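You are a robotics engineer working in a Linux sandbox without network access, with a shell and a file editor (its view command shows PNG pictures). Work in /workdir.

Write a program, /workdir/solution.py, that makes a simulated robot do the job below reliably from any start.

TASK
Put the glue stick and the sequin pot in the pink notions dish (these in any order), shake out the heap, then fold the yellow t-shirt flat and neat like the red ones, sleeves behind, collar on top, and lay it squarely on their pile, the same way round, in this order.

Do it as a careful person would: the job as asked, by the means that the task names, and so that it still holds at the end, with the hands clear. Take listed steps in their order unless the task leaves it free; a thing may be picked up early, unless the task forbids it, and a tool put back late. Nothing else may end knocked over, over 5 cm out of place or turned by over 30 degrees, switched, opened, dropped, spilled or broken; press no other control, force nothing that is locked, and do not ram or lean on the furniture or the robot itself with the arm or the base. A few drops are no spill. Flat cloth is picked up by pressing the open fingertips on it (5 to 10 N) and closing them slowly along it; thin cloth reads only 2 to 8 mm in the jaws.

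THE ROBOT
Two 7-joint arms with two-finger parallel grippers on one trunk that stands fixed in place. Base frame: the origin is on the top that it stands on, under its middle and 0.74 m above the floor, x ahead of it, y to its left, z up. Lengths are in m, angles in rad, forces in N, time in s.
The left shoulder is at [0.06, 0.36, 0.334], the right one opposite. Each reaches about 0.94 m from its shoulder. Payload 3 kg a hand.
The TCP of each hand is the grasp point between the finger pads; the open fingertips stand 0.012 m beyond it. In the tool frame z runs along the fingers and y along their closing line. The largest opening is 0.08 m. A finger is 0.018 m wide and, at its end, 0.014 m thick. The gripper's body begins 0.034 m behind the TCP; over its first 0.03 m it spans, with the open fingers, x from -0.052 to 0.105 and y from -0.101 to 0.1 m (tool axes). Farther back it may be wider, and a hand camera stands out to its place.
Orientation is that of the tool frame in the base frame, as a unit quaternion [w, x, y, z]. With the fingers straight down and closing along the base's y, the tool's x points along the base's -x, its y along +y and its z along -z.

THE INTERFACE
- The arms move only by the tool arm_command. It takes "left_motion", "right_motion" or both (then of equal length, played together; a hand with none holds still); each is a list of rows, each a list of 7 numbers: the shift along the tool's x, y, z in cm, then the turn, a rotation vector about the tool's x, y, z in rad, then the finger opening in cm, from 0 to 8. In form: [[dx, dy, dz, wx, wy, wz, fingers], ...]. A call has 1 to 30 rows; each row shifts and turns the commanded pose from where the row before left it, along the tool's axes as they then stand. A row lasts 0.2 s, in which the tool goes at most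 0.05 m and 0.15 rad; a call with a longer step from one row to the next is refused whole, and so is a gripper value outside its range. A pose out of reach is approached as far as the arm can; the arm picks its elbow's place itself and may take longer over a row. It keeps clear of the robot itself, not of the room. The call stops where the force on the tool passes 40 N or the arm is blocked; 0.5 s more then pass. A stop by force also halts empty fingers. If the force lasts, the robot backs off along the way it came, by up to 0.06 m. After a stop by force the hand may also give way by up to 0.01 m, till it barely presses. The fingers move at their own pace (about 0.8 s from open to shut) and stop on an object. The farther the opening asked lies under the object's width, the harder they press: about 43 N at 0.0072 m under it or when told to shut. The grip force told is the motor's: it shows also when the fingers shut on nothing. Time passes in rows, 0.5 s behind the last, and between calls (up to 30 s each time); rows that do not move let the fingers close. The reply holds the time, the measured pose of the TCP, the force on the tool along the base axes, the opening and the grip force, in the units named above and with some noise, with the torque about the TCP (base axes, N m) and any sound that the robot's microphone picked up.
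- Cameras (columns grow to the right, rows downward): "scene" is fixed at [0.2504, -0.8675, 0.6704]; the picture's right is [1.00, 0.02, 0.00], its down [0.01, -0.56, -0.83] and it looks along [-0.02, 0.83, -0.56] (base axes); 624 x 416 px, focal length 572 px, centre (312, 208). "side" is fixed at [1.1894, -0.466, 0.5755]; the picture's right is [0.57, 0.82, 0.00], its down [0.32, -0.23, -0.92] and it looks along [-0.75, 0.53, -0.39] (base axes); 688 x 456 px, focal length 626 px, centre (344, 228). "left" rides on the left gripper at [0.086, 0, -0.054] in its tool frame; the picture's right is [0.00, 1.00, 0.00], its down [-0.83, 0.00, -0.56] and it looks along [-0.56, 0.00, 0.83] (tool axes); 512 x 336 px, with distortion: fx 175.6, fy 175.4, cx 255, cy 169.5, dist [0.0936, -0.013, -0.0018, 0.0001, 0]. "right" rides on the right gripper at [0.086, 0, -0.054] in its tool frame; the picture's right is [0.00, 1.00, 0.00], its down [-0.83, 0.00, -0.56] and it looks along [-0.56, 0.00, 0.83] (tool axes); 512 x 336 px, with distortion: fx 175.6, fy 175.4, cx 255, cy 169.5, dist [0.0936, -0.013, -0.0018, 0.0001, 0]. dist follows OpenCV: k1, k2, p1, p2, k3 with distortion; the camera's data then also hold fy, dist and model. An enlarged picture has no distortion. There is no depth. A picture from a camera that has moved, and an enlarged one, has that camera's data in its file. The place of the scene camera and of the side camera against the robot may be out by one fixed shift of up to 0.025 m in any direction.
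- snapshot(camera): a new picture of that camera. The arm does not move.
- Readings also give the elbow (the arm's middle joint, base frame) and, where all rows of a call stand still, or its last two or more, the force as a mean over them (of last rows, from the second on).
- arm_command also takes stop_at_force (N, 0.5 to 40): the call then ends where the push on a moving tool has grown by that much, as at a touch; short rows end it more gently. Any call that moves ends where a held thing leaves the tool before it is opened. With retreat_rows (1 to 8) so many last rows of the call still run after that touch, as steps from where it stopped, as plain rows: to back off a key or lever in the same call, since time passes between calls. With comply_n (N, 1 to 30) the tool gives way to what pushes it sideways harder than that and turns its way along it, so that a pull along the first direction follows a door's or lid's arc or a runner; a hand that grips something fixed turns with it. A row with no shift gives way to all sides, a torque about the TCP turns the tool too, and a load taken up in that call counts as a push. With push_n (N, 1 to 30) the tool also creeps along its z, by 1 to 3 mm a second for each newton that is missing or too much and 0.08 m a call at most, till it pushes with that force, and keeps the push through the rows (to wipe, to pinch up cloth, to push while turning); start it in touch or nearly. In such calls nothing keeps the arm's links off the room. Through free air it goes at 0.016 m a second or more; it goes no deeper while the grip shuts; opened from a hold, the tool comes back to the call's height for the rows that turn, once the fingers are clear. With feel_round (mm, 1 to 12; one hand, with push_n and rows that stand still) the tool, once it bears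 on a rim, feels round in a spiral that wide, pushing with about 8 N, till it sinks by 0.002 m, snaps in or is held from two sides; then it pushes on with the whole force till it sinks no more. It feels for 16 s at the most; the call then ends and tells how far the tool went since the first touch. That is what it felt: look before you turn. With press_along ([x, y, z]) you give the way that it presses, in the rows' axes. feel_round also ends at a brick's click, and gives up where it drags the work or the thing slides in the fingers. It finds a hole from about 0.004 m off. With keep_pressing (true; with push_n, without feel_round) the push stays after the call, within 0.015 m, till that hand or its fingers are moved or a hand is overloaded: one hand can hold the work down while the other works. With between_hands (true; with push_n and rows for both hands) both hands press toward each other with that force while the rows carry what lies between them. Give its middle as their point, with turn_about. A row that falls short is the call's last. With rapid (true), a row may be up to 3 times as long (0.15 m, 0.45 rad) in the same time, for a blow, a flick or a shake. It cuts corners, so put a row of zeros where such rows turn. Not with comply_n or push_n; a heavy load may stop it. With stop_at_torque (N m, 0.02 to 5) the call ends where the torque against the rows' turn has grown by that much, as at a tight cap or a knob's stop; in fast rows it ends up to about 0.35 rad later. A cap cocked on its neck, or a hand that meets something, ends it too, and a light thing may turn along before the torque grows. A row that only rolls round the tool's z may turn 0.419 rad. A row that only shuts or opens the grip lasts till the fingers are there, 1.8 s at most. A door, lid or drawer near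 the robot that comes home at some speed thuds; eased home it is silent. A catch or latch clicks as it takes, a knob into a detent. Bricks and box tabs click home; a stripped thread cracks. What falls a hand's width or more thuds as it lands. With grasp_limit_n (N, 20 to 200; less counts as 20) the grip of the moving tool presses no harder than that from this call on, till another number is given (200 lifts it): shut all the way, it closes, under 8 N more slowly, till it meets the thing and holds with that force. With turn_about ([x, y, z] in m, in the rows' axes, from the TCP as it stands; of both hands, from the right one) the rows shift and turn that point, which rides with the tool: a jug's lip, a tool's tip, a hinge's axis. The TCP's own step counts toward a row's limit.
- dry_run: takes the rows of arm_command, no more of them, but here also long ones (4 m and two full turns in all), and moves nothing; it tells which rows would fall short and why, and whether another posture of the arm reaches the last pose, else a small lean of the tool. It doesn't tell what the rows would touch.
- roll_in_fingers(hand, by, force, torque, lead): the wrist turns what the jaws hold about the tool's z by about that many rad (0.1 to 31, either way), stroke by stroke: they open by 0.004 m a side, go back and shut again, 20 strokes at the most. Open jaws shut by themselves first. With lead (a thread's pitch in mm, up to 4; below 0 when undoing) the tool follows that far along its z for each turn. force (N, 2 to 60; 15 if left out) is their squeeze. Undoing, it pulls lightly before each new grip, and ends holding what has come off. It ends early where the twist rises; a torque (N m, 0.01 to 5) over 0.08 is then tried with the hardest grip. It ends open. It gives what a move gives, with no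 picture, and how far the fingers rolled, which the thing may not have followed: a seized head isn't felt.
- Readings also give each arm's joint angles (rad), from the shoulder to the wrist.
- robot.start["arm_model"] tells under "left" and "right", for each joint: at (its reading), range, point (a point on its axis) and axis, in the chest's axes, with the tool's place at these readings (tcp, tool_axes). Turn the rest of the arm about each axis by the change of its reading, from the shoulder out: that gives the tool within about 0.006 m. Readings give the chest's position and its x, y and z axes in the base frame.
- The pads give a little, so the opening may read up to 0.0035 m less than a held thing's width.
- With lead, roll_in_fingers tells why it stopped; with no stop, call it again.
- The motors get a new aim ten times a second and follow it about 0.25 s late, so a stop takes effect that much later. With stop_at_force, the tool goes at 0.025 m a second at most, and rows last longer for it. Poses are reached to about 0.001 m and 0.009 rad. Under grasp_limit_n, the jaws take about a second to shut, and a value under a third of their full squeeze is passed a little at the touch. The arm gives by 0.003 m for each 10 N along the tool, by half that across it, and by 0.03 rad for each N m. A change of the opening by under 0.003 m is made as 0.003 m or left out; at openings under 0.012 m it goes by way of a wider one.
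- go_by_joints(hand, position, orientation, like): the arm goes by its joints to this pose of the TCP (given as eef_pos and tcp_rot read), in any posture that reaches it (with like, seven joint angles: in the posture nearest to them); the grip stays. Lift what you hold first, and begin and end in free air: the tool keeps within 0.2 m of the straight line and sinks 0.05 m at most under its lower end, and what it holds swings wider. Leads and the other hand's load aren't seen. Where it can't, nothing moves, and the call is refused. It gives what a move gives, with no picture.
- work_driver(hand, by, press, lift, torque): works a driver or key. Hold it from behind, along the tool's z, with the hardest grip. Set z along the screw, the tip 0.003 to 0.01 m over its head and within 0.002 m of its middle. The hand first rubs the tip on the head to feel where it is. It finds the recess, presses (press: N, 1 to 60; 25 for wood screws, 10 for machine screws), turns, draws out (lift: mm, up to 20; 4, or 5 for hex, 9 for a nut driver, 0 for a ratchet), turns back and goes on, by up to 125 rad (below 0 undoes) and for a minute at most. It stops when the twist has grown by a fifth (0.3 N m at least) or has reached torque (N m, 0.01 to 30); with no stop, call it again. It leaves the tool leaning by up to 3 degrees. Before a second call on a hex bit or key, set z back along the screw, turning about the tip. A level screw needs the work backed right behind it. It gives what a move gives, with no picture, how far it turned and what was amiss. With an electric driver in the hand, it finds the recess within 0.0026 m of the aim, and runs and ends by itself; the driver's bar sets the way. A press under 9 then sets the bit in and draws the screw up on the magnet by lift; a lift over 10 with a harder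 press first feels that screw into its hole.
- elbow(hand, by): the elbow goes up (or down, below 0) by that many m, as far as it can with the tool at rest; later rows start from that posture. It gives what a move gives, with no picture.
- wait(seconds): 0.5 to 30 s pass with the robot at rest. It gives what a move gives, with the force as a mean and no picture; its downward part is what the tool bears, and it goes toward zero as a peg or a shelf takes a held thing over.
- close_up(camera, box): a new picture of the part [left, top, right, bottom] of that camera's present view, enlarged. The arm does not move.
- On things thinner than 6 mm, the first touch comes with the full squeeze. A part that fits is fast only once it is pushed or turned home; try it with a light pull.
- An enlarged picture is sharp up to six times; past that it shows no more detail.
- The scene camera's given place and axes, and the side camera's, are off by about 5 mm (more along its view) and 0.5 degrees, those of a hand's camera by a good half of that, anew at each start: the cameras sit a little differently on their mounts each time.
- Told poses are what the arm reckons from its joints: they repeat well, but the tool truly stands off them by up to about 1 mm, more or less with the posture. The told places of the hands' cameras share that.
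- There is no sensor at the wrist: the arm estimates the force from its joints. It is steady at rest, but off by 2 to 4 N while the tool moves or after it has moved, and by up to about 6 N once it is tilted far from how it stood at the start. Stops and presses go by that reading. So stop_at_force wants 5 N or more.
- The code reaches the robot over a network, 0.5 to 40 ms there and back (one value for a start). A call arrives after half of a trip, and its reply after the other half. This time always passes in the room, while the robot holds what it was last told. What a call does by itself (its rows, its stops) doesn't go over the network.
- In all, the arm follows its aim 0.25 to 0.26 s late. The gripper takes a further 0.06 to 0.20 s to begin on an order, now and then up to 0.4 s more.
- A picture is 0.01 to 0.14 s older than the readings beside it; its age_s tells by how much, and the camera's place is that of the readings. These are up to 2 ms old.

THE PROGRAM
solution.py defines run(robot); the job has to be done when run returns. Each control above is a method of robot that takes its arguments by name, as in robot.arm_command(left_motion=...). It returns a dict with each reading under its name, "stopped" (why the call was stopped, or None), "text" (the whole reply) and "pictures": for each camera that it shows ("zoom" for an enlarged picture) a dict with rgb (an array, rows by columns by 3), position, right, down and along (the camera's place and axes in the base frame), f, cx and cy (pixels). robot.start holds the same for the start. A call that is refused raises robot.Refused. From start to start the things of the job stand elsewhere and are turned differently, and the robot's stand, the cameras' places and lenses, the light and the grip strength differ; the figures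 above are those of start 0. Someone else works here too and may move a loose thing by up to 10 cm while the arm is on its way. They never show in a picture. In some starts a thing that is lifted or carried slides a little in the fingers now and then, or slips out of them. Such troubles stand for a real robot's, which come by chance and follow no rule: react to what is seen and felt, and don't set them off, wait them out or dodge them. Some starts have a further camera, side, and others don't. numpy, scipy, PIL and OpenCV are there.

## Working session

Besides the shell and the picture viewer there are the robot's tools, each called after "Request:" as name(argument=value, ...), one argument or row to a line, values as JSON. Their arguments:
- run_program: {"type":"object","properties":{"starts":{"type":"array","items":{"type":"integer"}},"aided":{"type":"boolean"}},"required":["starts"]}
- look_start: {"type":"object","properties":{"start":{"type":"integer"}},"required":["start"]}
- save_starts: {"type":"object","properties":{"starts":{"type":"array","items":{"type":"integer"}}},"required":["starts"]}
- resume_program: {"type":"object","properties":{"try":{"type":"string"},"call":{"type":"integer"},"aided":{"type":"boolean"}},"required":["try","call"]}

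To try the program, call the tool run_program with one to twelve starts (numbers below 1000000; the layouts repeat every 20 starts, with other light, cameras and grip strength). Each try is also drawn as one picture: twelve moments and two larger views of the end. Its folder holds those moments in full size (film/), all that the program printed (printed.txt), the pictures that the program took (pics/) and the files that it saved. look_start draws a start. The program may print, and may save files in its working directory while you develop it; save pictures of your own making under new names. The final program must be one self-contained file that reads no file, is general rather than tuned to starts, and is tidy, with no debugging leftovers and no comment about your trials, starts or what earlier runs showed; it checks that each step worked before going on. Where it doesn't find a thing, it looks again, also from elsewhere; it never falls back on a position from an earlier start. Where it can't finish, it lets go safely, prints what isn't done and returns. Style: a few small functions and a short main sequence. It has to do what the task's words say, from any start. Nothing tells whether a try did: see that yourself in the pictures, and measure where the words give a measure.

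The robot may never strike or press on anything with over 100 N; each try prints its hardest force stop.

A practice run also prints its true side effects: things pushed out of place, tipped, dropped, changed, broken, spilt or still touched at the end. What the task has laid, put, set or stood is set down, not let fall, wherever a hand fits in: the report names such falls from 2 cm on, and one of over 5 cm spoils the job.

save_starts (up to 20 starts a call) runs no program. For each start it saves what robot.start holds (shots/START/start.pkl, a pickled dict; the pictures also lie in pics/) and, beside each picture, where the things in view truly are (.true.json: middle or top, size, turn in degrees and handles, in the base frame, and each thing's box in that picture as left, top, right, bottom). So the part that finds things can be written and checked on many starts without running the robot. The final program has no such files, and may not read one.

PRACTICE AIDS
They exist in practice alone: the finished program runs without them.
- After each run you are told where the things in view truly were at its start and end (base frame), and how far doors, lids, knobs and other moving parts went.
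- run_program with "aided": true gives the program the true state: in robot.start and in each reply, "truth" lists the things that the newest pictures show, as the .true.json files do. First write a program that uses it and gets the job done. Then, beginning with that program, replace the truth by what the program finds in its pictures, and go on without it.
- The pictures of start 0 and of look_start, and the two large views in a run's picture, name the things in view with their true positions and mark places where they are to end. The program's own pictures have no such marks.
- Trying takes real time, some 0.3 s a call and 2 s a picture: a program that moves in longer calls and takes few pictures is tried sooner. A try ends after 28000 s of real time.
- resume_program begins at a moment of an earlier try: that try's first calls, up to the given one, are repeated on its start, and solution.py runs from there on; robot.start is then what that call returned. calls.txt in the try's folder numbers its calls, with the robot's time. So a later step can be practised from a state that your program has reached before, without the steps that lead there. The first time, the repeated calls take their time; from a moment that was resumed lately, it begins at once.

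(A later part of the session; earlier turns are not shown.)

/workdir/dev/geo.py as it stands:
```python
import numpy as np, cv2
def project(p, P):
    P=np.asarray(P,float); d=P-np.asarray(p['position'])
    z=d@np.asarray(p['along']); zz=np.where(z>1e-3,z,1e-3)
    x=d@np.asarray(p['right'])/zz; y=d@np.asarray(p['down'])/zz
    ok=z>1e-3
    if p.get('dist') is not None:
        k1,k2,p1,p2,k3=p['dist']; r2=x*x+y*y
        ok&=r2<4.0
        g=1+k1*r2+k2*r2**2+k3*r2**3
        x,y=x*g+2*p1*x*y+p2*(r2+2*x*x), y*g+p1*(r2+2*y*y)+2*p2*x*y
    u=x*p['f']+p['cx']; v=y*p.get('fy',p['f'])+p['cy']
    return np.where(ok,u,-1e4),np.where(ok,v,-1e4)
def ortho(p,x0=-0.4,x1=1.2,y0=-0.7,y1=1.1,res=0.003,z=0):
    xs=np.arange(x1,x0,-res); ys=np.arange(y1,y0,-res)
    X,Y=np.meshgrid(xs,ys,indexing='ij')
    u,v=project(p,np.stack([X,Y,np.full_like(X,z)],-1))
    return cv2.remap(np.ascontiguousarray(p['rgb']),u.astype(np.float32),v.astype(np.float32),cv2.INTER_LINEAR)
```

View /workdir/dev/out/o.png

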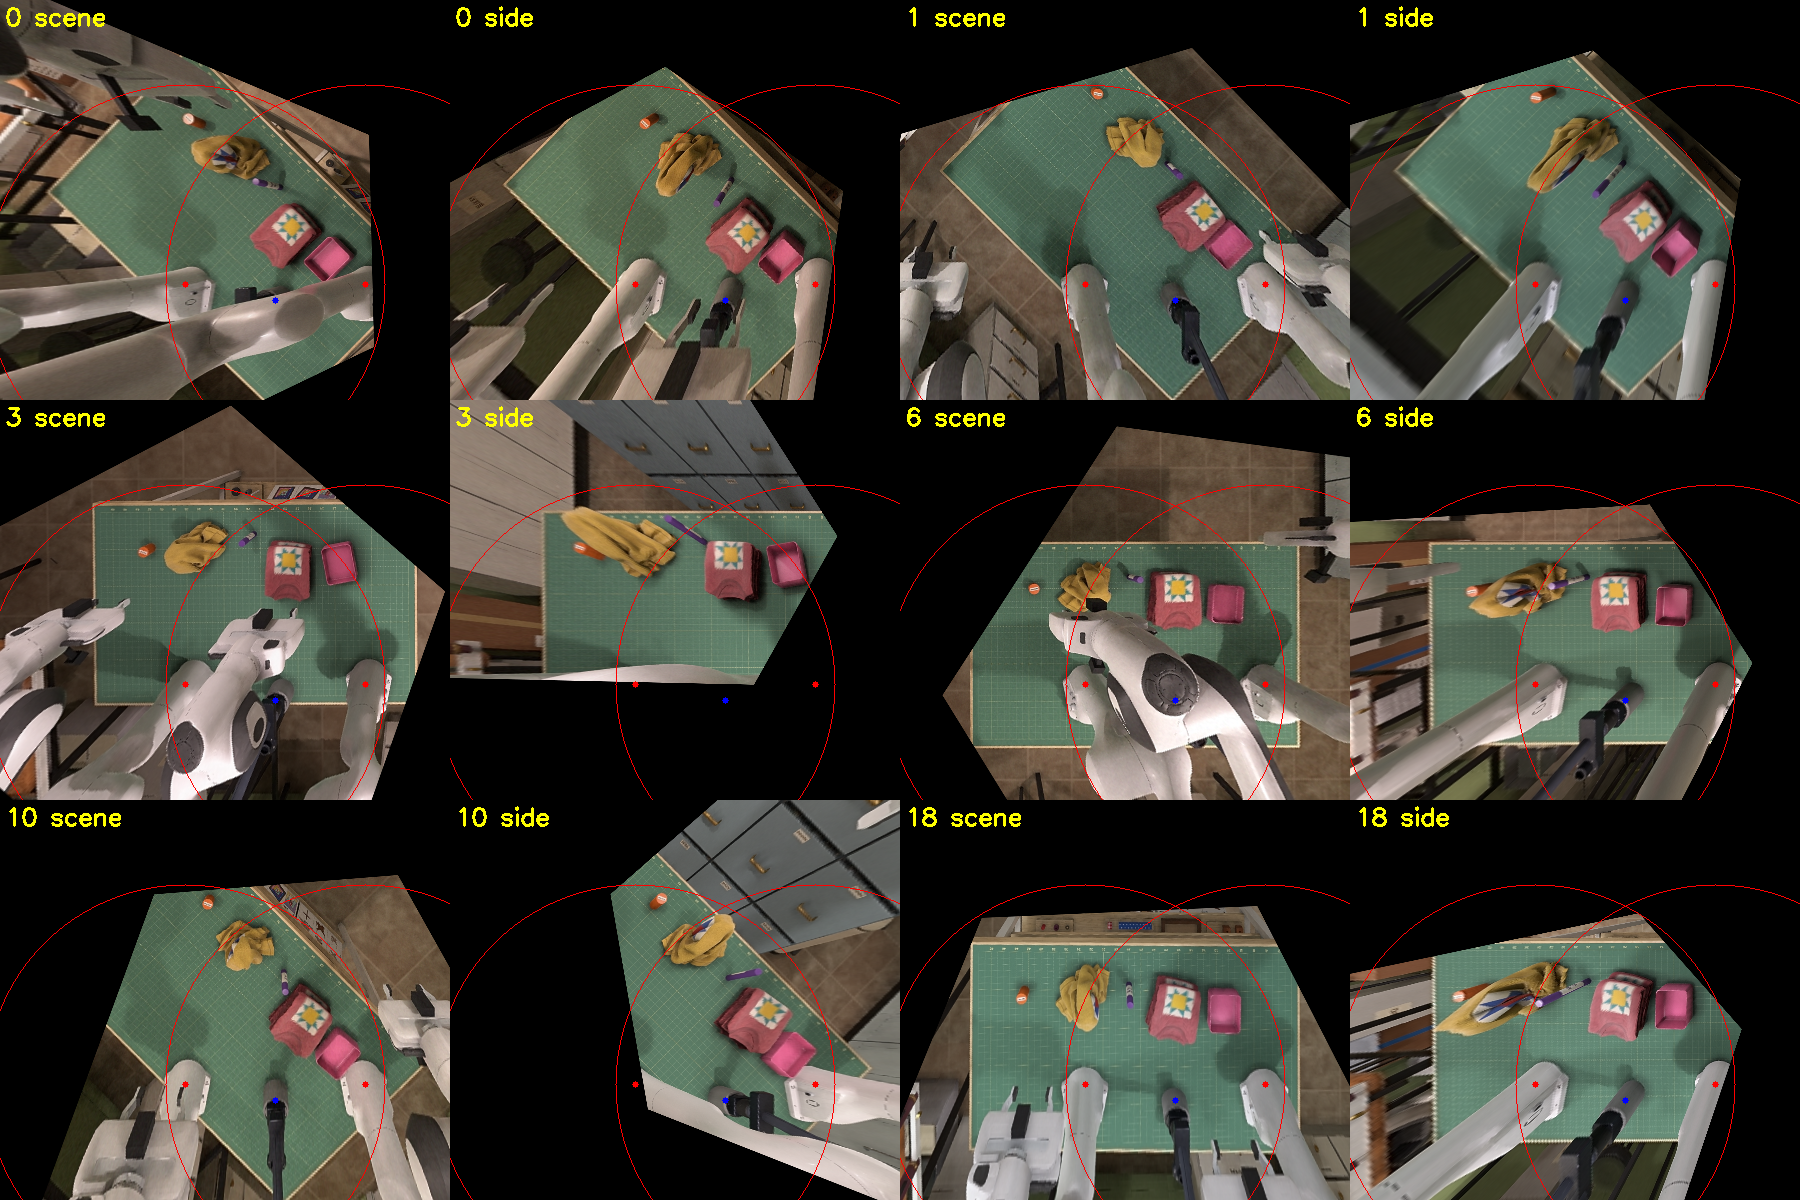

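View /workdir/dev/out/side0.png

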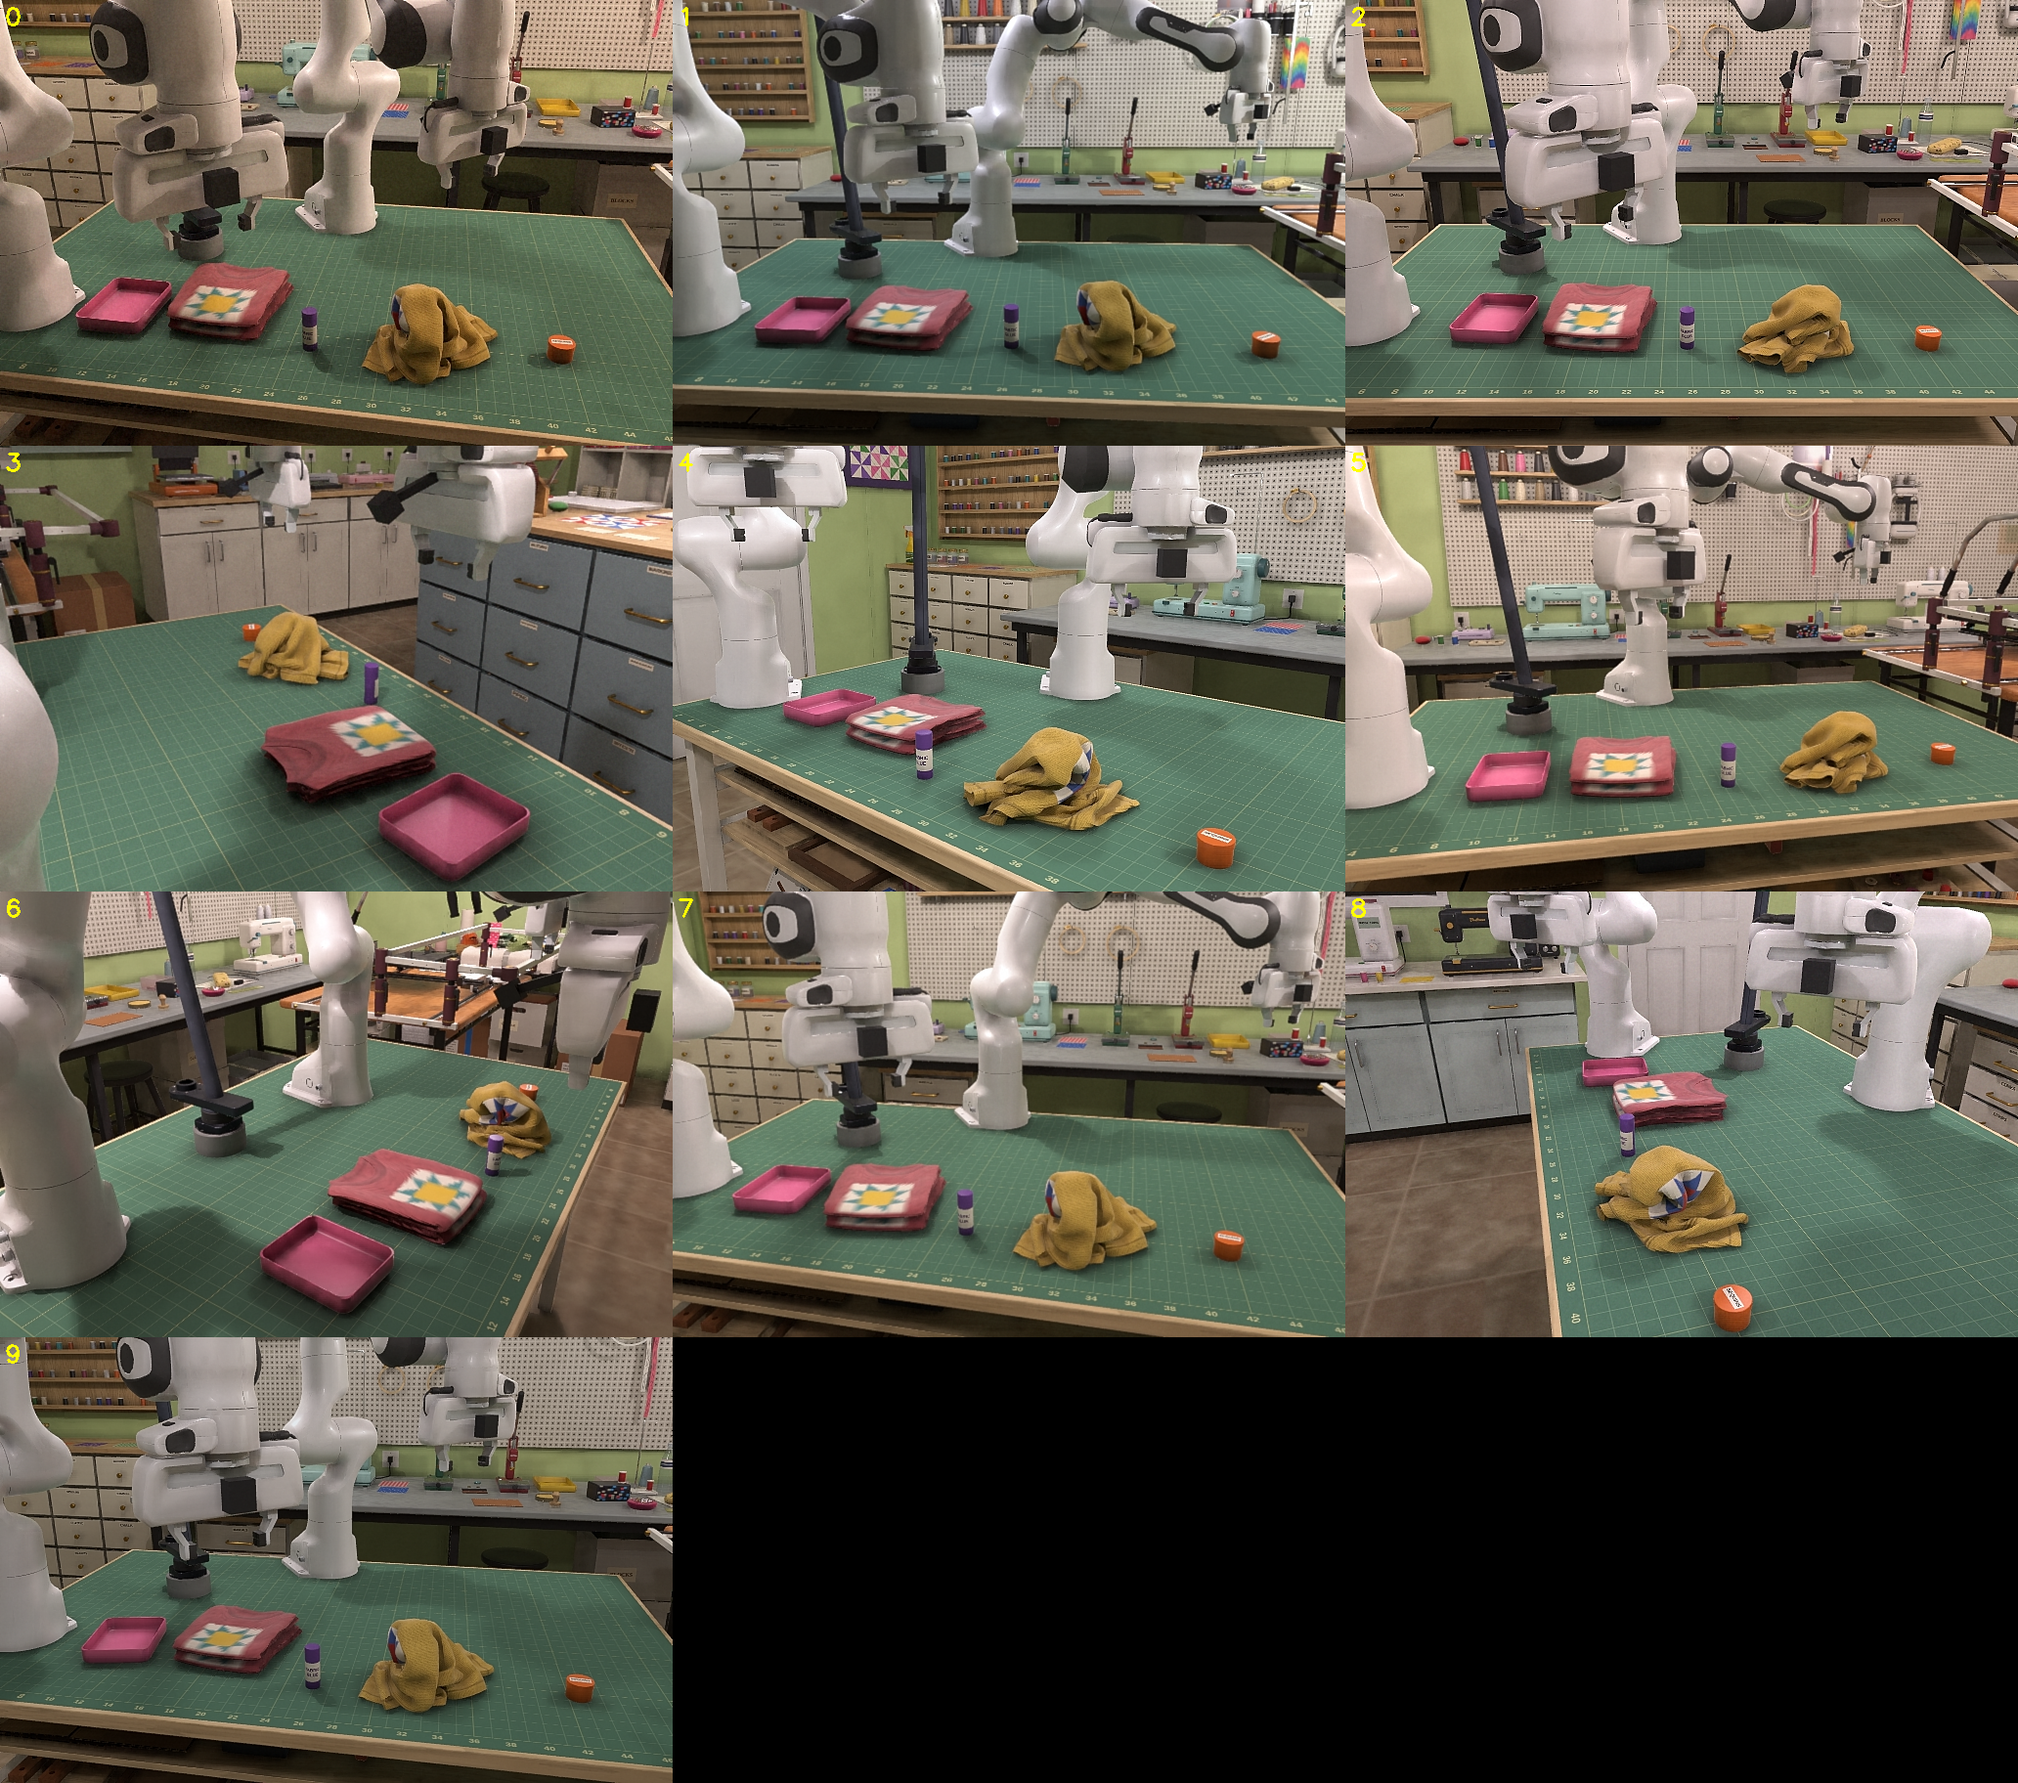

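```bash
cd /workdir; python3 - <<'E'
import json,pickle,glob,numpy as np
for s in range(20):
    for t in json.load(open(f'shots/{s}/pics/000_scene.true.json'))['things']:
        if t['name'].startswith('yellow'):
            c=np.array(t['centre']); oc=np.array(t['own_corners'])-c; n=np.array(t['neck'])-c
            print(s,c,np.round(np.hypot(oc[:,0],oc[:,1]),3),np.round(np.degrees(np.arctan2(oc[:,1],oc[:,0]))),round(np.degrees(np.arctan2(n[1],n[0]))))
for s in range(20):
    st=pickle.load(open(f'shots/{s}/start.pkl','rb'))
    print(s,[ (c,st['pictures'][c]['position'].round(2).tolist()) for c in ('scene','side')])
E
```

```text
0 [0.571 0.151 0.032] [0.079 0.008 0.111 0.094] [-41. -76.  72. -99.] 120
1 [0.642 0.151 0.032] [0.079 0.008 0.109 0.094] [ -41.  -76.   72. -100.] 120
2 [0.659 0.16  0.032] [0.079 0.008 0.109 0.094] [ 139.   97. -108.   80.] -60
3 [0.603 0.329 0.032] [0.079 0.009 0.11  0.095] [-177.  144.  -63.  126.] -15
4 [0.624 0.195 0.032] [0.079 0.009 0.11  0.094] [ 138.  103. -109.   81.] -60
5 [0.659 0.16  0.032] [0.079 0.008 0.109 0.094] [ 139.   97. -108.   80.] -60
6 [0.447 0.361 0.032] [0.079 0.009 0.11  0.095] [  4. -36. 117. -54.] 165
7 [0.642 0.151 0.032] [0.079 0.008 0.11  0.094] [ -41.  -76.   72. -100.] 120
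8 [0.659 0.16  0.032] [0.079 0.008 0.11  0.094] [ 139.   97. -108.   80.] -60
9 [0.642 0.151 0.032] [0.079 0.008 0.11  0.094] [ -41.  -76.   72. -100.] 120
10 [0.624 0.125 0.032] [0.079 0.008 0.111 0.094] [ 139.  104. -108.   81.] -60
11 [0.659 0.16  0.032] [0.079 0.008 0.11  0.094] [ 139.   97. -108.   80.] -60
12 [0.659 0.16  0.032] [0.079 0.008 0.11  0.094] [ 139.   97. -108.   80.] -60
13 [0.659 0.16  0.032] [0.079 0.008 0.11  0.094] [ 139.   97. -108.   80.] -60
14 [0.659 0.16  0.032] [0.079 0.008 0.109 0.094] [ 139.   97. -108.   80.] -60
15 [0.659 0.16  0.032] [0.079 0.008 0.11  0.094] [ 139.   97. -108.   80.] -60
16 [0.659 0.16  0.032] [0.079 0.008 0.11  0.094] [ 139.   97. -108.   80.] -60
17 [0.571 0.151 0.032] [0.079 0.008 0.111 0.094] [-41. -76.  72. -99.] 120
18 [0.447 0.361 0.032] [0.079 0.009 0.11  0.095] [  3. -36. 117. -54.] 165
19 [0.659 0.16  0.032] [0.079 0.008 0.11  0.094] [ 139.   97. -108.   80.] -60
0 [('scene', [0.25, -0.87, 0.67]), ('side', [1.19, -0.47, 0.58])]
1 [('scene', [1.12, 0.6, 0.86]), ('side', [1.15, -0.52, 0.39])]
2 [('scene', [1.05, 0.24, 0.97]), ('side', [1.19, -0.67, 0.53])]
3 [('scene', [1.18, -0.57, 0.99]), ('side', [0.13, -0.69, 0.43])]
4 [('scene', [1.02, -0.53, 0.74]), ('side', [1.39, 0.06, 0.36])]
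5 [('scene', [1.11, 0.69, 0.83]), ('side', [0.96, -0.74, 0.36])]
6 [('scene', [0.64, 0.71, 0.91]), ('side', [0.72, -0.68, 0.47])]
7 [('scene', [0.52, 0.86, 1.04]), ('side', [1.25, -0.38, 0.45])]
8 [('scene', [1.07, -0.45, 0.75]), ('side', [1.22, 0.49, 0.44])]
9 [('scene', [0.32, 0.78, 0.72]), ('side', [1.32, -0.49, 0.49])]
10 [('scene', [1.33, 0.04, 0.77]), ('side', [0.32, 0.82, 0.55])]
11 [('scene', [0.86, 0.45, 0.93]), ('side', [1.61, -0.66, 0.53])]
12 [('scene', [1.31, 0.68, 0.94]), ('side', [0.35, 0.91, 0.46])]
13 [('scene', [1.45, 0.78, 1.36]), ('side', [1.03, -0.85, 0.45])]
14 [('scene', [1.36, 0.99, 0.88]), ('side', [1.43, 0.27, 0.49])]
15 [('scene', [1.67, 0.44, 0.91]), ('side', [1.49, -0.85, 0.45])]
16 [('scene', [0.91, 0.35, 0.97]), ('side', [1.31, -0.37, 0.4])]
17 [('scene', [0.98, 0.36, 0.95]), ('side', [1.44, 0.09, 0.49])]
18 [('scene', [1.41, 0.25, 0.85]), ('side', [0.82, -0.6, 0.33])]
19 [('scene', [0.94, 0.45, 0.87]), ('side', [0.88, -1.14, 0.6])]
```

```bash
which gcc g++ cc clang rustc go tcc as ld make node; python3 --version; python3 -m pip list 2>/dev/null | head -50; lscpu | grep -E "Model name|Flags" | cut -c1-600; df -h /workdir /tmp
```

```text
Python 3.13.15
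Filesystem      Size  Used Avail Use% Mounted on
/dev/vda        252G  1.5G   80G   2% /
/dev/vda        252G  1.5G   80G   2% /which: no gcc in (/usr/local/sbin:/usr/local/bin:/usr/sbin:/usr/bin:/sbin:/bin)
which: no g++ in (/usr/local/sbin:/usr/local/bin:/usr/sbin:/usr/bin:/sbin:/bin)
which: no cc in (/usr/local/sbin:/usr/local/bin:/usr/sbin:/usr/bin:/sbin:/bin)
which: no clang in (/usr/local/sbin:/usr/local/bin:/usr/sbin:/usr/bin:/sbin:/bin)
which: no rustc in (/usr/local/sbin:/usr/local/bin:/usr/sbin:/usr/bin:/sbin:/bin)
which: no go in (/usr/local/sbin:/usr/local/bin:/usr/sbin:/usr/bin:/sbin:/bin)
which: no tcc in (/usr/local/sbin:/usr/local/bin:/usr/sbin:/usr/bin:/sbin:/bin)
which: no as in (/usr/local/sbin:/usr/local/bin:/usr/sbin:/usr/bin:/sbin:/bin)
which: no ld in (/usr/local/sbin:/usr/local/bin:/usr/sbin:/usr/bin:/sbin:/bin)
which: no make in (/usr/local/sbin:/usr/local/bin:/usr/sbin:/usr/bin:/sbin:/bin)
which: no node in (/usr/local/sbin:/usr/local/bin:/usr/sbin:/usr/bin:/sbin:/bin)
bash: lscpu: command not found
```

```bash
cd /workdir; cat > solution.py <<'E'
import time, os, sys
import numpy as np
from scipy.spatial.transform import Rotation as Rot

def rot(q): return Rot.from_quat([q[1],q[2],q[3],q[0]])
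DOWN=Rot.from_quat([0,1,0,0])
class B:
    def __init__(s,robot):
        s.r=robot; s.last=robot.start; s.g={'left':8,'right':8}
    def pose(s,h): return np.array(s.last[h+'_eef_pos']),rot(s.last[h+'_tcp_rot'])
    def go(s,h,p,R=None,g=None,step=0.045,hold=0,**kw):
        p0,R0=s.pose(h); R=R or R0
        if g is not None: s.g[h]=g
        w=(R0.inv()*R).as_rotvec()
        n=int(max(1,np.ceil(np.linalg.norm(p-p0)/step),np.ceil(np.linalg.norm(w)/0.14)))
        rows=[]
        for i in range(n):
            Ri=R0*Rot.from_rotvec(w*i/n)
            rows.append([*(100*Ri.inv().apply((p-p0)/n)),*(w/n),s.g[h]])
        rows+=[[0]*6+[s.g[h]]]*hold
        rows=[[float(x) for x in r] for r in rows]
        t=time.time()
        s.last=s.r.arm_command(**{h+'_motion':rows},**kw)
        print('call',len(rows),'real',round(time.time()-t,2),'t',s.last['time'],s.last['stopped'],s.last[h+'_eef_pos'],s.last[h+'_finger_gap'],s.last[h+'_wrist_force'],list(s.last.get('pictures',{})))
        return s.last
def run(robot):
    print(os.getcwd(),sys.path,[a for a in dir(robot) if not a.startswith('_')])
    b=B(robot)
    y=[t for t in robot.start['truth'] if t['name'].startswith('yellow')][0]
    c=np.array(y['centre'])
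    r=b.go('left',np.array([c[0],c[1],0.2]))
    print(r['text']); print(r.get('truth'))
    print(robot.dry_run(left_motion=[[-60,0,0,0,0,0,8]])['text'])
    b.go('left',np.array([c[0],c[1],0.06]))
    b.go('left',np.array([c[0],c[1],0.06]),g=0,hold=5)
    b.go('left',np.array([c[0],c[1],0.6]),hold=3)
    for cam in ['scene','side','left','right']:
        t=time.time(); r=robot.snapshot(camera=cam); print(time.time()-t,r['time'])
    print(r['text']); print(r.get('truth'))
    t=time.time(); r=robot.close_up(camera='left',box=[100,50,400,300]); print(time.time()-t, r['text'], {k:(v if k!='rgb' else v.shape) for k,v in r['pictures']['zoom'].items()})
E
```

```text
(no output)
```

Request:
run_program(
  starts=[2],
  aided=true,
)

```text
start 2: the program crashed; ended at 9 s after 6 calls; force stops 0; side effects: star tee is still touched; picture: runs/003_start2/film.png
truly, at the start (base frame, m): glue stick middle [0.525, 0.009, 0.036], turned 42.0 degrees; pink notions dish top [0.216, -0.185, 0.004], turned 39.0 degrees; sequin pot middle [0.822, 0.307, 0.015], turned 50.0 degrees; yellow t-shirt middle [0.659, 0.16, 0.032], its own corners (two of the hem, then the upper outer ends) [[0.6, 0.212, 0.001], [0.658, 0.168, 0.001], [0.625, 0.056, 0.001], [0.675, 0.253, 0.001]], the middle of its top edge [0.703, 0.085, 0.005], 21% lying open
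truly, at the end (base frame, m): glue stick middle [0.525, 0.009, 0.036], turned 42.0 degrees; pink notions dish top [0.216, -0.185, 0.004], turned 39.0 degrees; sequin pot middle [0.822, 0.307, 0.015], turned 50.0 degrees; yellow t-shirt middle [0.652, 0.168, 0.519], its own corners (two of the hem, then the upper outer ends) [[0.589, 0.192, 0.456], [0.641, 0.176, 0.503], [0.648, 0.117, 0.431], [0.612, 0.221, 0.363]], the middle of its top edge [0.735, 0.133, 0.451], 12% lying open
.08
right_grasp_force: 0.0
right_joint angles: [0.091, 0.138, 0.075, 1.911, -0.012, 1.093, 0.169]
right_elbow: [0.1841, -0.3429, 0.636]
left joints allow a turn about the tool's z of: [4.538, -1.92]
chest position: [0.0, -0.0002, 0.3339]
chest axes: [[1.0, -0.0001, 0.0], [0.0001, 1.0, 0.0], [0.0, 0.0, 1.0]]
[{'name': 'glue stick', 'centre': [0.525, 0.009, 0.036], 'size': [0.025, 0.025, 0.072], 'yaw': 42.0, 'tilt': 0, 'foot_top_z': [0.0, 0.072]}, {'name': 'pink notions dish', 'top': [0.216, -0.185, 0.004], 'size': [0.108, 0.138], 'yaw': 39.0}, {'name': 'sequin pot', 'centre': [0.822, 0.307, 0.015], 'size': [0.042, 0.042, 0.03], 'yaw': 50.0, 'tilt': 0, 'foot_top_z': [0.0, 0.03]}, {'name': 'yellow t-shirt', 'centre': [0.659, 0.16, 0.032], 'corners': [[0.624, 0.267, 0.003], [0.61, 0.043, 0.008], [0.697, 0.059, 0.002], [0.68, 0.28, 0.004]], 'top_z': 0.111, 'own_corners': [[0.6, 0.212, 0.001], [0.658, 0.168, 0.001], [0.625, 0.056, 0.001], [0.675, 0.253, 0.001]], 'lies_open': 0.21, 'neck': [0.703, 0.085, 0.005]}, {'name': 'red tape gun', 'centre': [0.475, 0.154, -0.126], 'size': [0.307, 0.125, 0.058], 'yaw': 135.0, 'tilt': 0, 'foot_top_z': [-0.155, -0.097], 'handles': [[0.553, 0.1, -0.126]]}, {'name': 'folded red t-shirt', 'centre': [0.343, -0.041, 0.031], 'size': [0.189, 0.229, 0.021], 'yaw': 41.0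, 'tilt': 0, 'foot_top_z': [0.021, 0.042]}, {'name': 'folded red t-shirt', 'centre': [0.352, -0.034, 0.01], 'size': [0.189, 0.229, 0.021], 'yaw': 38.0, 'tilt': 0, 'foot_top_z': [-0.002, 0.022]}, {'name': 'label feeder', 'centre': [0.424, -0.042, -0.117], 'size': [0.12, 0.118, 0.075], 'yaw': 45.0, 'tilt': 0, 'foot_top_z': [-0.155, -0.08]}]
left hand would fall short: row 1 (row 1: the arm is stretched; short by 0.421 m and 0.0 rad; no clear posture reaches the last pose from here)
call 4 real 3.53 t 3.1 None [0.6598, 0.1597, 0.0608] 0.08 [-0.3, 0.7, 0.7] []
call 6 real 9.48 t 4.8 None [0.6585, 0.1598, 0.0596] 0.008 [0.4, 1.6, 0.0] []
call 16 real 19.93 t 8.8 None [0.6575, 0.1606, 0.5992] 0.008 [0.1, 0.6, -0.7] []
Traceback (most recent call last):
  File "solution.py", line 38, in run
    t=time.time(); r=robot.snapshot(camera=cam); print(time.time()-t,r['time'])
                                                                     ~^^^^^^^^
KeyError: 'time'
```

View /workdir/runs/003_start2/film.png

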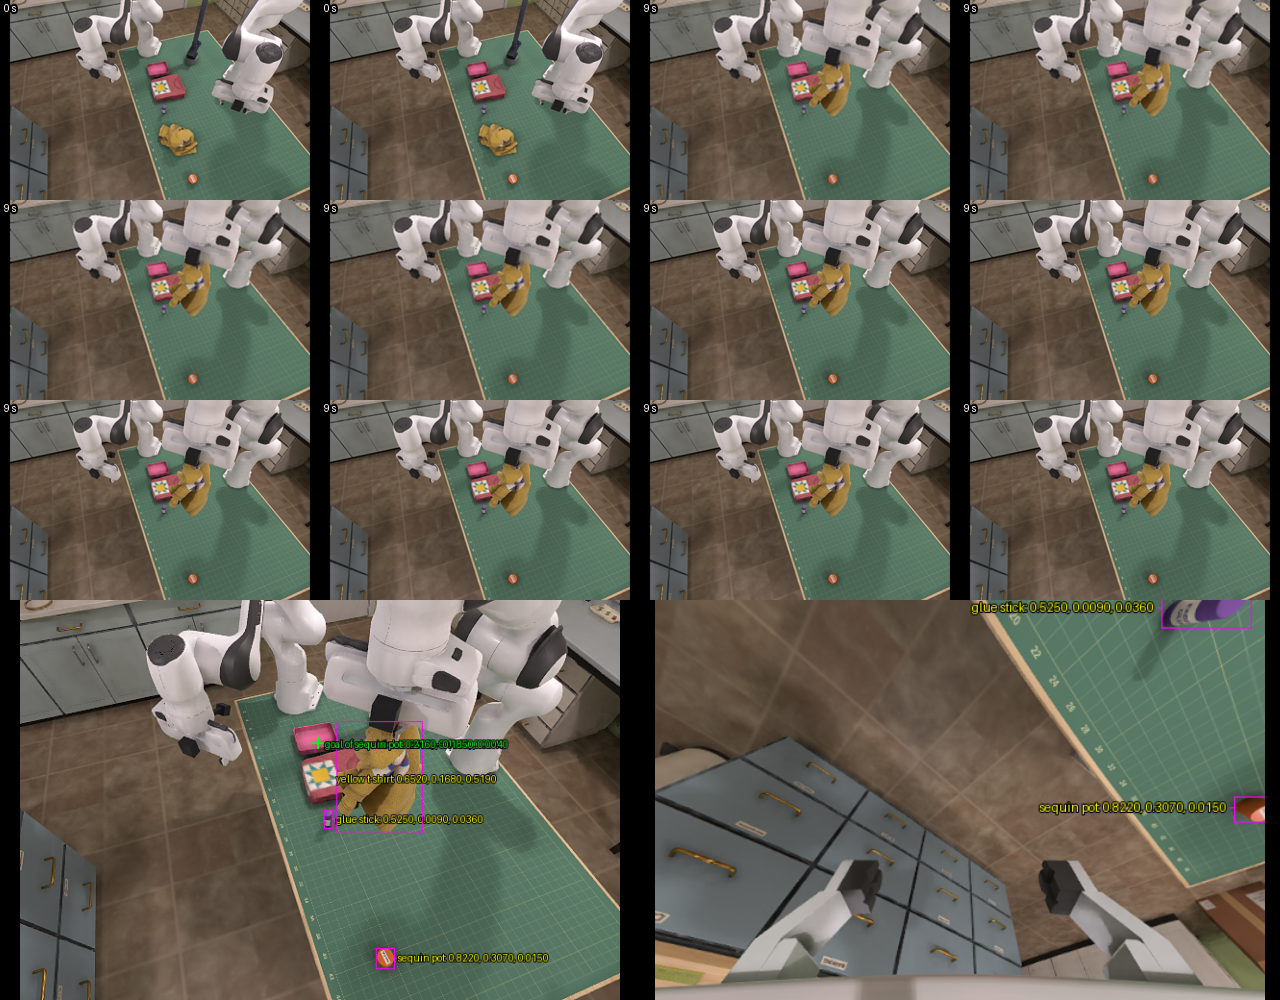

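```bash
cd /workdir; cat > dev/lib.py <<'E'
import time, os, sys, pickle
import numpy as np, cv2
from scipy.spatial.transform import Rotation as Rot
from geo import project
HANDS=('left','right')
SHOULDER={'left':np.array([.06,.36,.334]),'right':np.array([.06,-.36,.334])}
def rot(q): return Rot.from_quat([q[1],q[2],q[3],q[0]])
DOWN=Rot.from_quat([0,1,0,0])
def unit(v): v=np.asarray(v,float); return v/np.linalg.norm(v)
def V(*a): return np.array(a,float)
def down(yaw): return Rot.from_euler('z',yaw)*DOWN
def frame(z,y):
    z=unit(z); y=unit(np.asarray(y,float)-np.dot(y,z)*z)
    return Rot.from_matrix(np.column_stack([np.cross(y,z),y,z]))
def lean(R,direction,a):
    "tilt so that fingers point toward horizontal direction"
    d=unit([direction[0],direction[1],0]); return Rot.from_rotvec(np.cross([0,0,-1],d)*a)*R
CAM_P=V(.086,0,-.054); CAM_R=Rot.from_matrix(np.column_stack([[0,1,0],[-.827,0,-.5622],[-.5622,0,.827]]))
def cam_pose(eye,target,downhint):
    z=unit(np.subtract(target,eye)); Rc=frame(z,downhint); R=Rc*CAM_R.inv()
    return np.asarray(eye)-R.apply(CAM_P),R
class Kin:
    def __init__(s,m,chest):
        s.at=np.array(m['at']); s.lo,s.hi=np.array(m['range']).T
        s.pt=np.array(m['point'])+chest; s.ax=np.array([unit(a) for a in m['axis']])
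        s.tcp=np.array(m['tcp'])+chest; s.R=np.array(m['tool_axes']).T
        s.K=[np.array([[0,-a[2],a[1]],[a[2],0,-a[0]],[-a[1],a[0],0]]) for a in s.ax]; s.K2=[k@k for k in s.K]
    def fk(s,q):
        R=np.eye(3); t=np.zeros(3); P=[];A=[]
        for i,d in enumerate(q-s.at):
            p=R@s.pt[i]+t; P.append(p); A.append(R@s.ax[i])
            R=R@(np.eye(3)+np.sin(d)*s.K[i]+(1-np.cos(d))*s.K2[i]); t=p-R@s.pt[i]
        return R@s.tcp+t,R@s.R,np.array(P),np.array(A)
    def ik(s,p,R,q,it=60):
        q=np.array(q,float); Rm=R.as_matrix()
        for _ in range(it):
            t,M,P,A=s.fk(q)
            e=np.r_[p-t,0.3*cv2.Rodrigues(Rm@M.T)[0].ravel()]
            if np.linalg.norm(e)<1e-3: break
            J=np.vstack([np.cross(A,t-P).T,0.3*A.T])
            e1=e*min(1,0.1/np.linalg.norm(e))
            dq=J.T@np.linalg.solve(J@J.T+1e-3*np.eye(6),e1)
            free=~(((q<=s.lo+.05)&(dq<0))|((q>=s.hi-.05)&(dq>0)))
            if not free.all():
                J=J*free; dq=J.T@np.linalg.solve(J@J.T+1e-3*np.eye(6),e1)
            q=np.clip(q+dq,s.lo+.05,s.hi-.05)
        return q,np.linalg.norm(e)
class Bot:
    def __init__(s,robot,start=None):
        s.r=robot; s.last=robot.start
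        st=robot.start if 'arm_model' in robot.start else pickle.load(open('/workdir/shots/0/start.pkl','rb'))
        s.kin={h:Kin(st['arm_model'][h],np.array(st['chest position'])) for h in HANDS}
        if 'time' not in s.last: s.last=robot.wait(seconds=0.5)
        s.g={h:(8 if s.last[h+'_finger_gap']>0.06 else 0) for h in HANDS}; s.n=0; s.t0=time.time()
    def pose(s,h): return np.array(s.last[h+'_eef_pos']),rot(s.last[h+'_tcp_rot'])
    def q(s,h): return np.array(s.last[h+'_joint angles'])
    def send(s,rows,**kw):
        n=len(next(iter(rows.values())))
        for k in range(0,n,30):
            t=time.time()
            s.last=s.r.arm_command(**{h+'_motion':r[k:k+30] for h,r in rows.items()},**kw)
            print('  call',min(30,n-k),'real %.1f'%(time.time()-t),'t',s.last['time'],s.last['stopped'],*[(h[0],s.last[h+'_eef_pos'],s.last[h+'_finger_gap'],s.last[h+'_wrist_force']) for h in rows],flush=True)
            extra=[l for l in s.last['text'].split('\n') if not l.startswith(('time','left_','right_','chest','left joints','right joints'))]
            if extra: print('   !',extra)
            if s.last['stopped']: break
        return s.last
    def move(s,step=0.048,turn=0.145,hold=0,**kw):
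        """left=[(p,R,g),...], right=[...]; None keeps"""
        ways={h:kw.pop(h) for h in HANDS if h in kw}
        ways={h:(w if isinstance(w,list) else [w]) for h,w in ways.items()}
        cur={h:s.pose(h) for h in ways}; rows={h:[] for h in ways}
        for k in range(max(map(len,ways.values()))):
            seg={}
            for h,w in ways.items():
                p,R,g=(tuple(w[k])+(None,None))[:3] if k<len(w) else (None,None,None)
                p=cur[h][0] if p is None else np.asarray(p,float); R=cur[h][1] if R is None else R
                if g is not None: s.g[h]=g
                seg[h]=(p-cur[h][0],(cur[h][1].inv()*R).as_rotvec(),p,R)
            n=int(max(max(1,np.ceil(np.linalg.norm(d)/step),np.ceil(np.linalg.norm(w)/turn)) for d,w,_,_ in seg.values()))
            for h,(d,w,p,R) in seg.items():
                for i in range(n):
                    Ri=cur[h][1]*Rot.from_rotvec(w*i/n)
                    rows[h].append([float(x) for x in [*(100*Ri.inv().apply(d/n)),*(w/n),s.g[h]]])
                cur[h]=(p,R)
        for h in rows: rows[h]+=[[0]*6+[s.g[h]]]*hold
        return s.send(rows,**kw)
    def grip(s,hold=4,**kw):
        hs={h:kw.pop(h) for h in HANDS if h in kw}
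        s.g.update(hs)
        return s.send({h:[[0]*6+[g]]*hold for h,g in hs.items()},**kw)
    def joints(s,h,p,R,like=None):
        x,y,z,w=R.as_quat(); t=time.time()
        s.last=s.r.go_by_joints(hand=h,position=[float(a) for a in p],orientation=[w,x,y,z],**({'like':[float(a) for a in like]} if like is not None else {}))
        print('  joints real %.1f'%(time.time()-t),s.last['time'],s.last['stopped'],s.last[h+'_eef_pos'],s.last[h+'_joint angles'])
    def snap(s,cam,box=None):
        t=time.time()
        r=s.r.snapshot(camera=cam) if box is None else s.r.close_up(camera=cam,box=box)
        s.truth=r.get('truth',getattr(s,'truth',None))
        p=r['pictures'][cam if box is None else 'zoom']
        print('  snap',cam,box,p['rgb'].shape,p['f'],'real %.1f'%(time.time()-t),s.shirt())
        return p
    def shirt(s):
        y=[t for t in (s.truth or []) if t['name'].startswith('yellow')]
        return y[0] if y else None
    def shake(s,hands,d,n=2,hold=2):
        ways={}
        for h in hands:
            p,R=s.pose(h); ways[h]=[(p+d,),(p+d,),(p,),(p,)]*n
        return s.move(step=0.15,rapid=True,hold=hold,**ways)
E
cat > solution.py <<'E'
import sys; sys.path.insert(0,'/workdir/dev')
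from lib import *
def run(robot):
    b=Bot(robot); b.truth=robot.start['truth']
    c=np.array(b.shirt()['centre'])
    b.move(left=[(V(c[0],c[1],0.2),),(V(c[0],c[1],0.08),)])
    b.grip(left=0)
    H=V(0.5,0.3,0.62)
    p,R=cam_pose(V(0.5,-0.15,0.45),V(0.5,0.3,0.35),V(0,0,-1))
    print(p,R.as_matrix(),b.kin['right'].ik(p,R,b.q('right')))
    p,R=cam_pose(V(0.5,-0.15,0.45),V(0.5,0.3,0.35),V(0,0,1))
    print(p,R.as_matrix(),b.kin['right'].ik(p,R,b.q('right')))
    b.move(left=[(V(c[0],c[1],0.5),),(H,)])
    b.snap('side')
    b.shake(['left'],V(0,0,-0.14),3)
    b.joints('right',p,R)
    b.snap('right'); b.snap('right',[156,20,356,320]); b.snap('side'); b.snap('scene')
E
```

```text
(no output)
```

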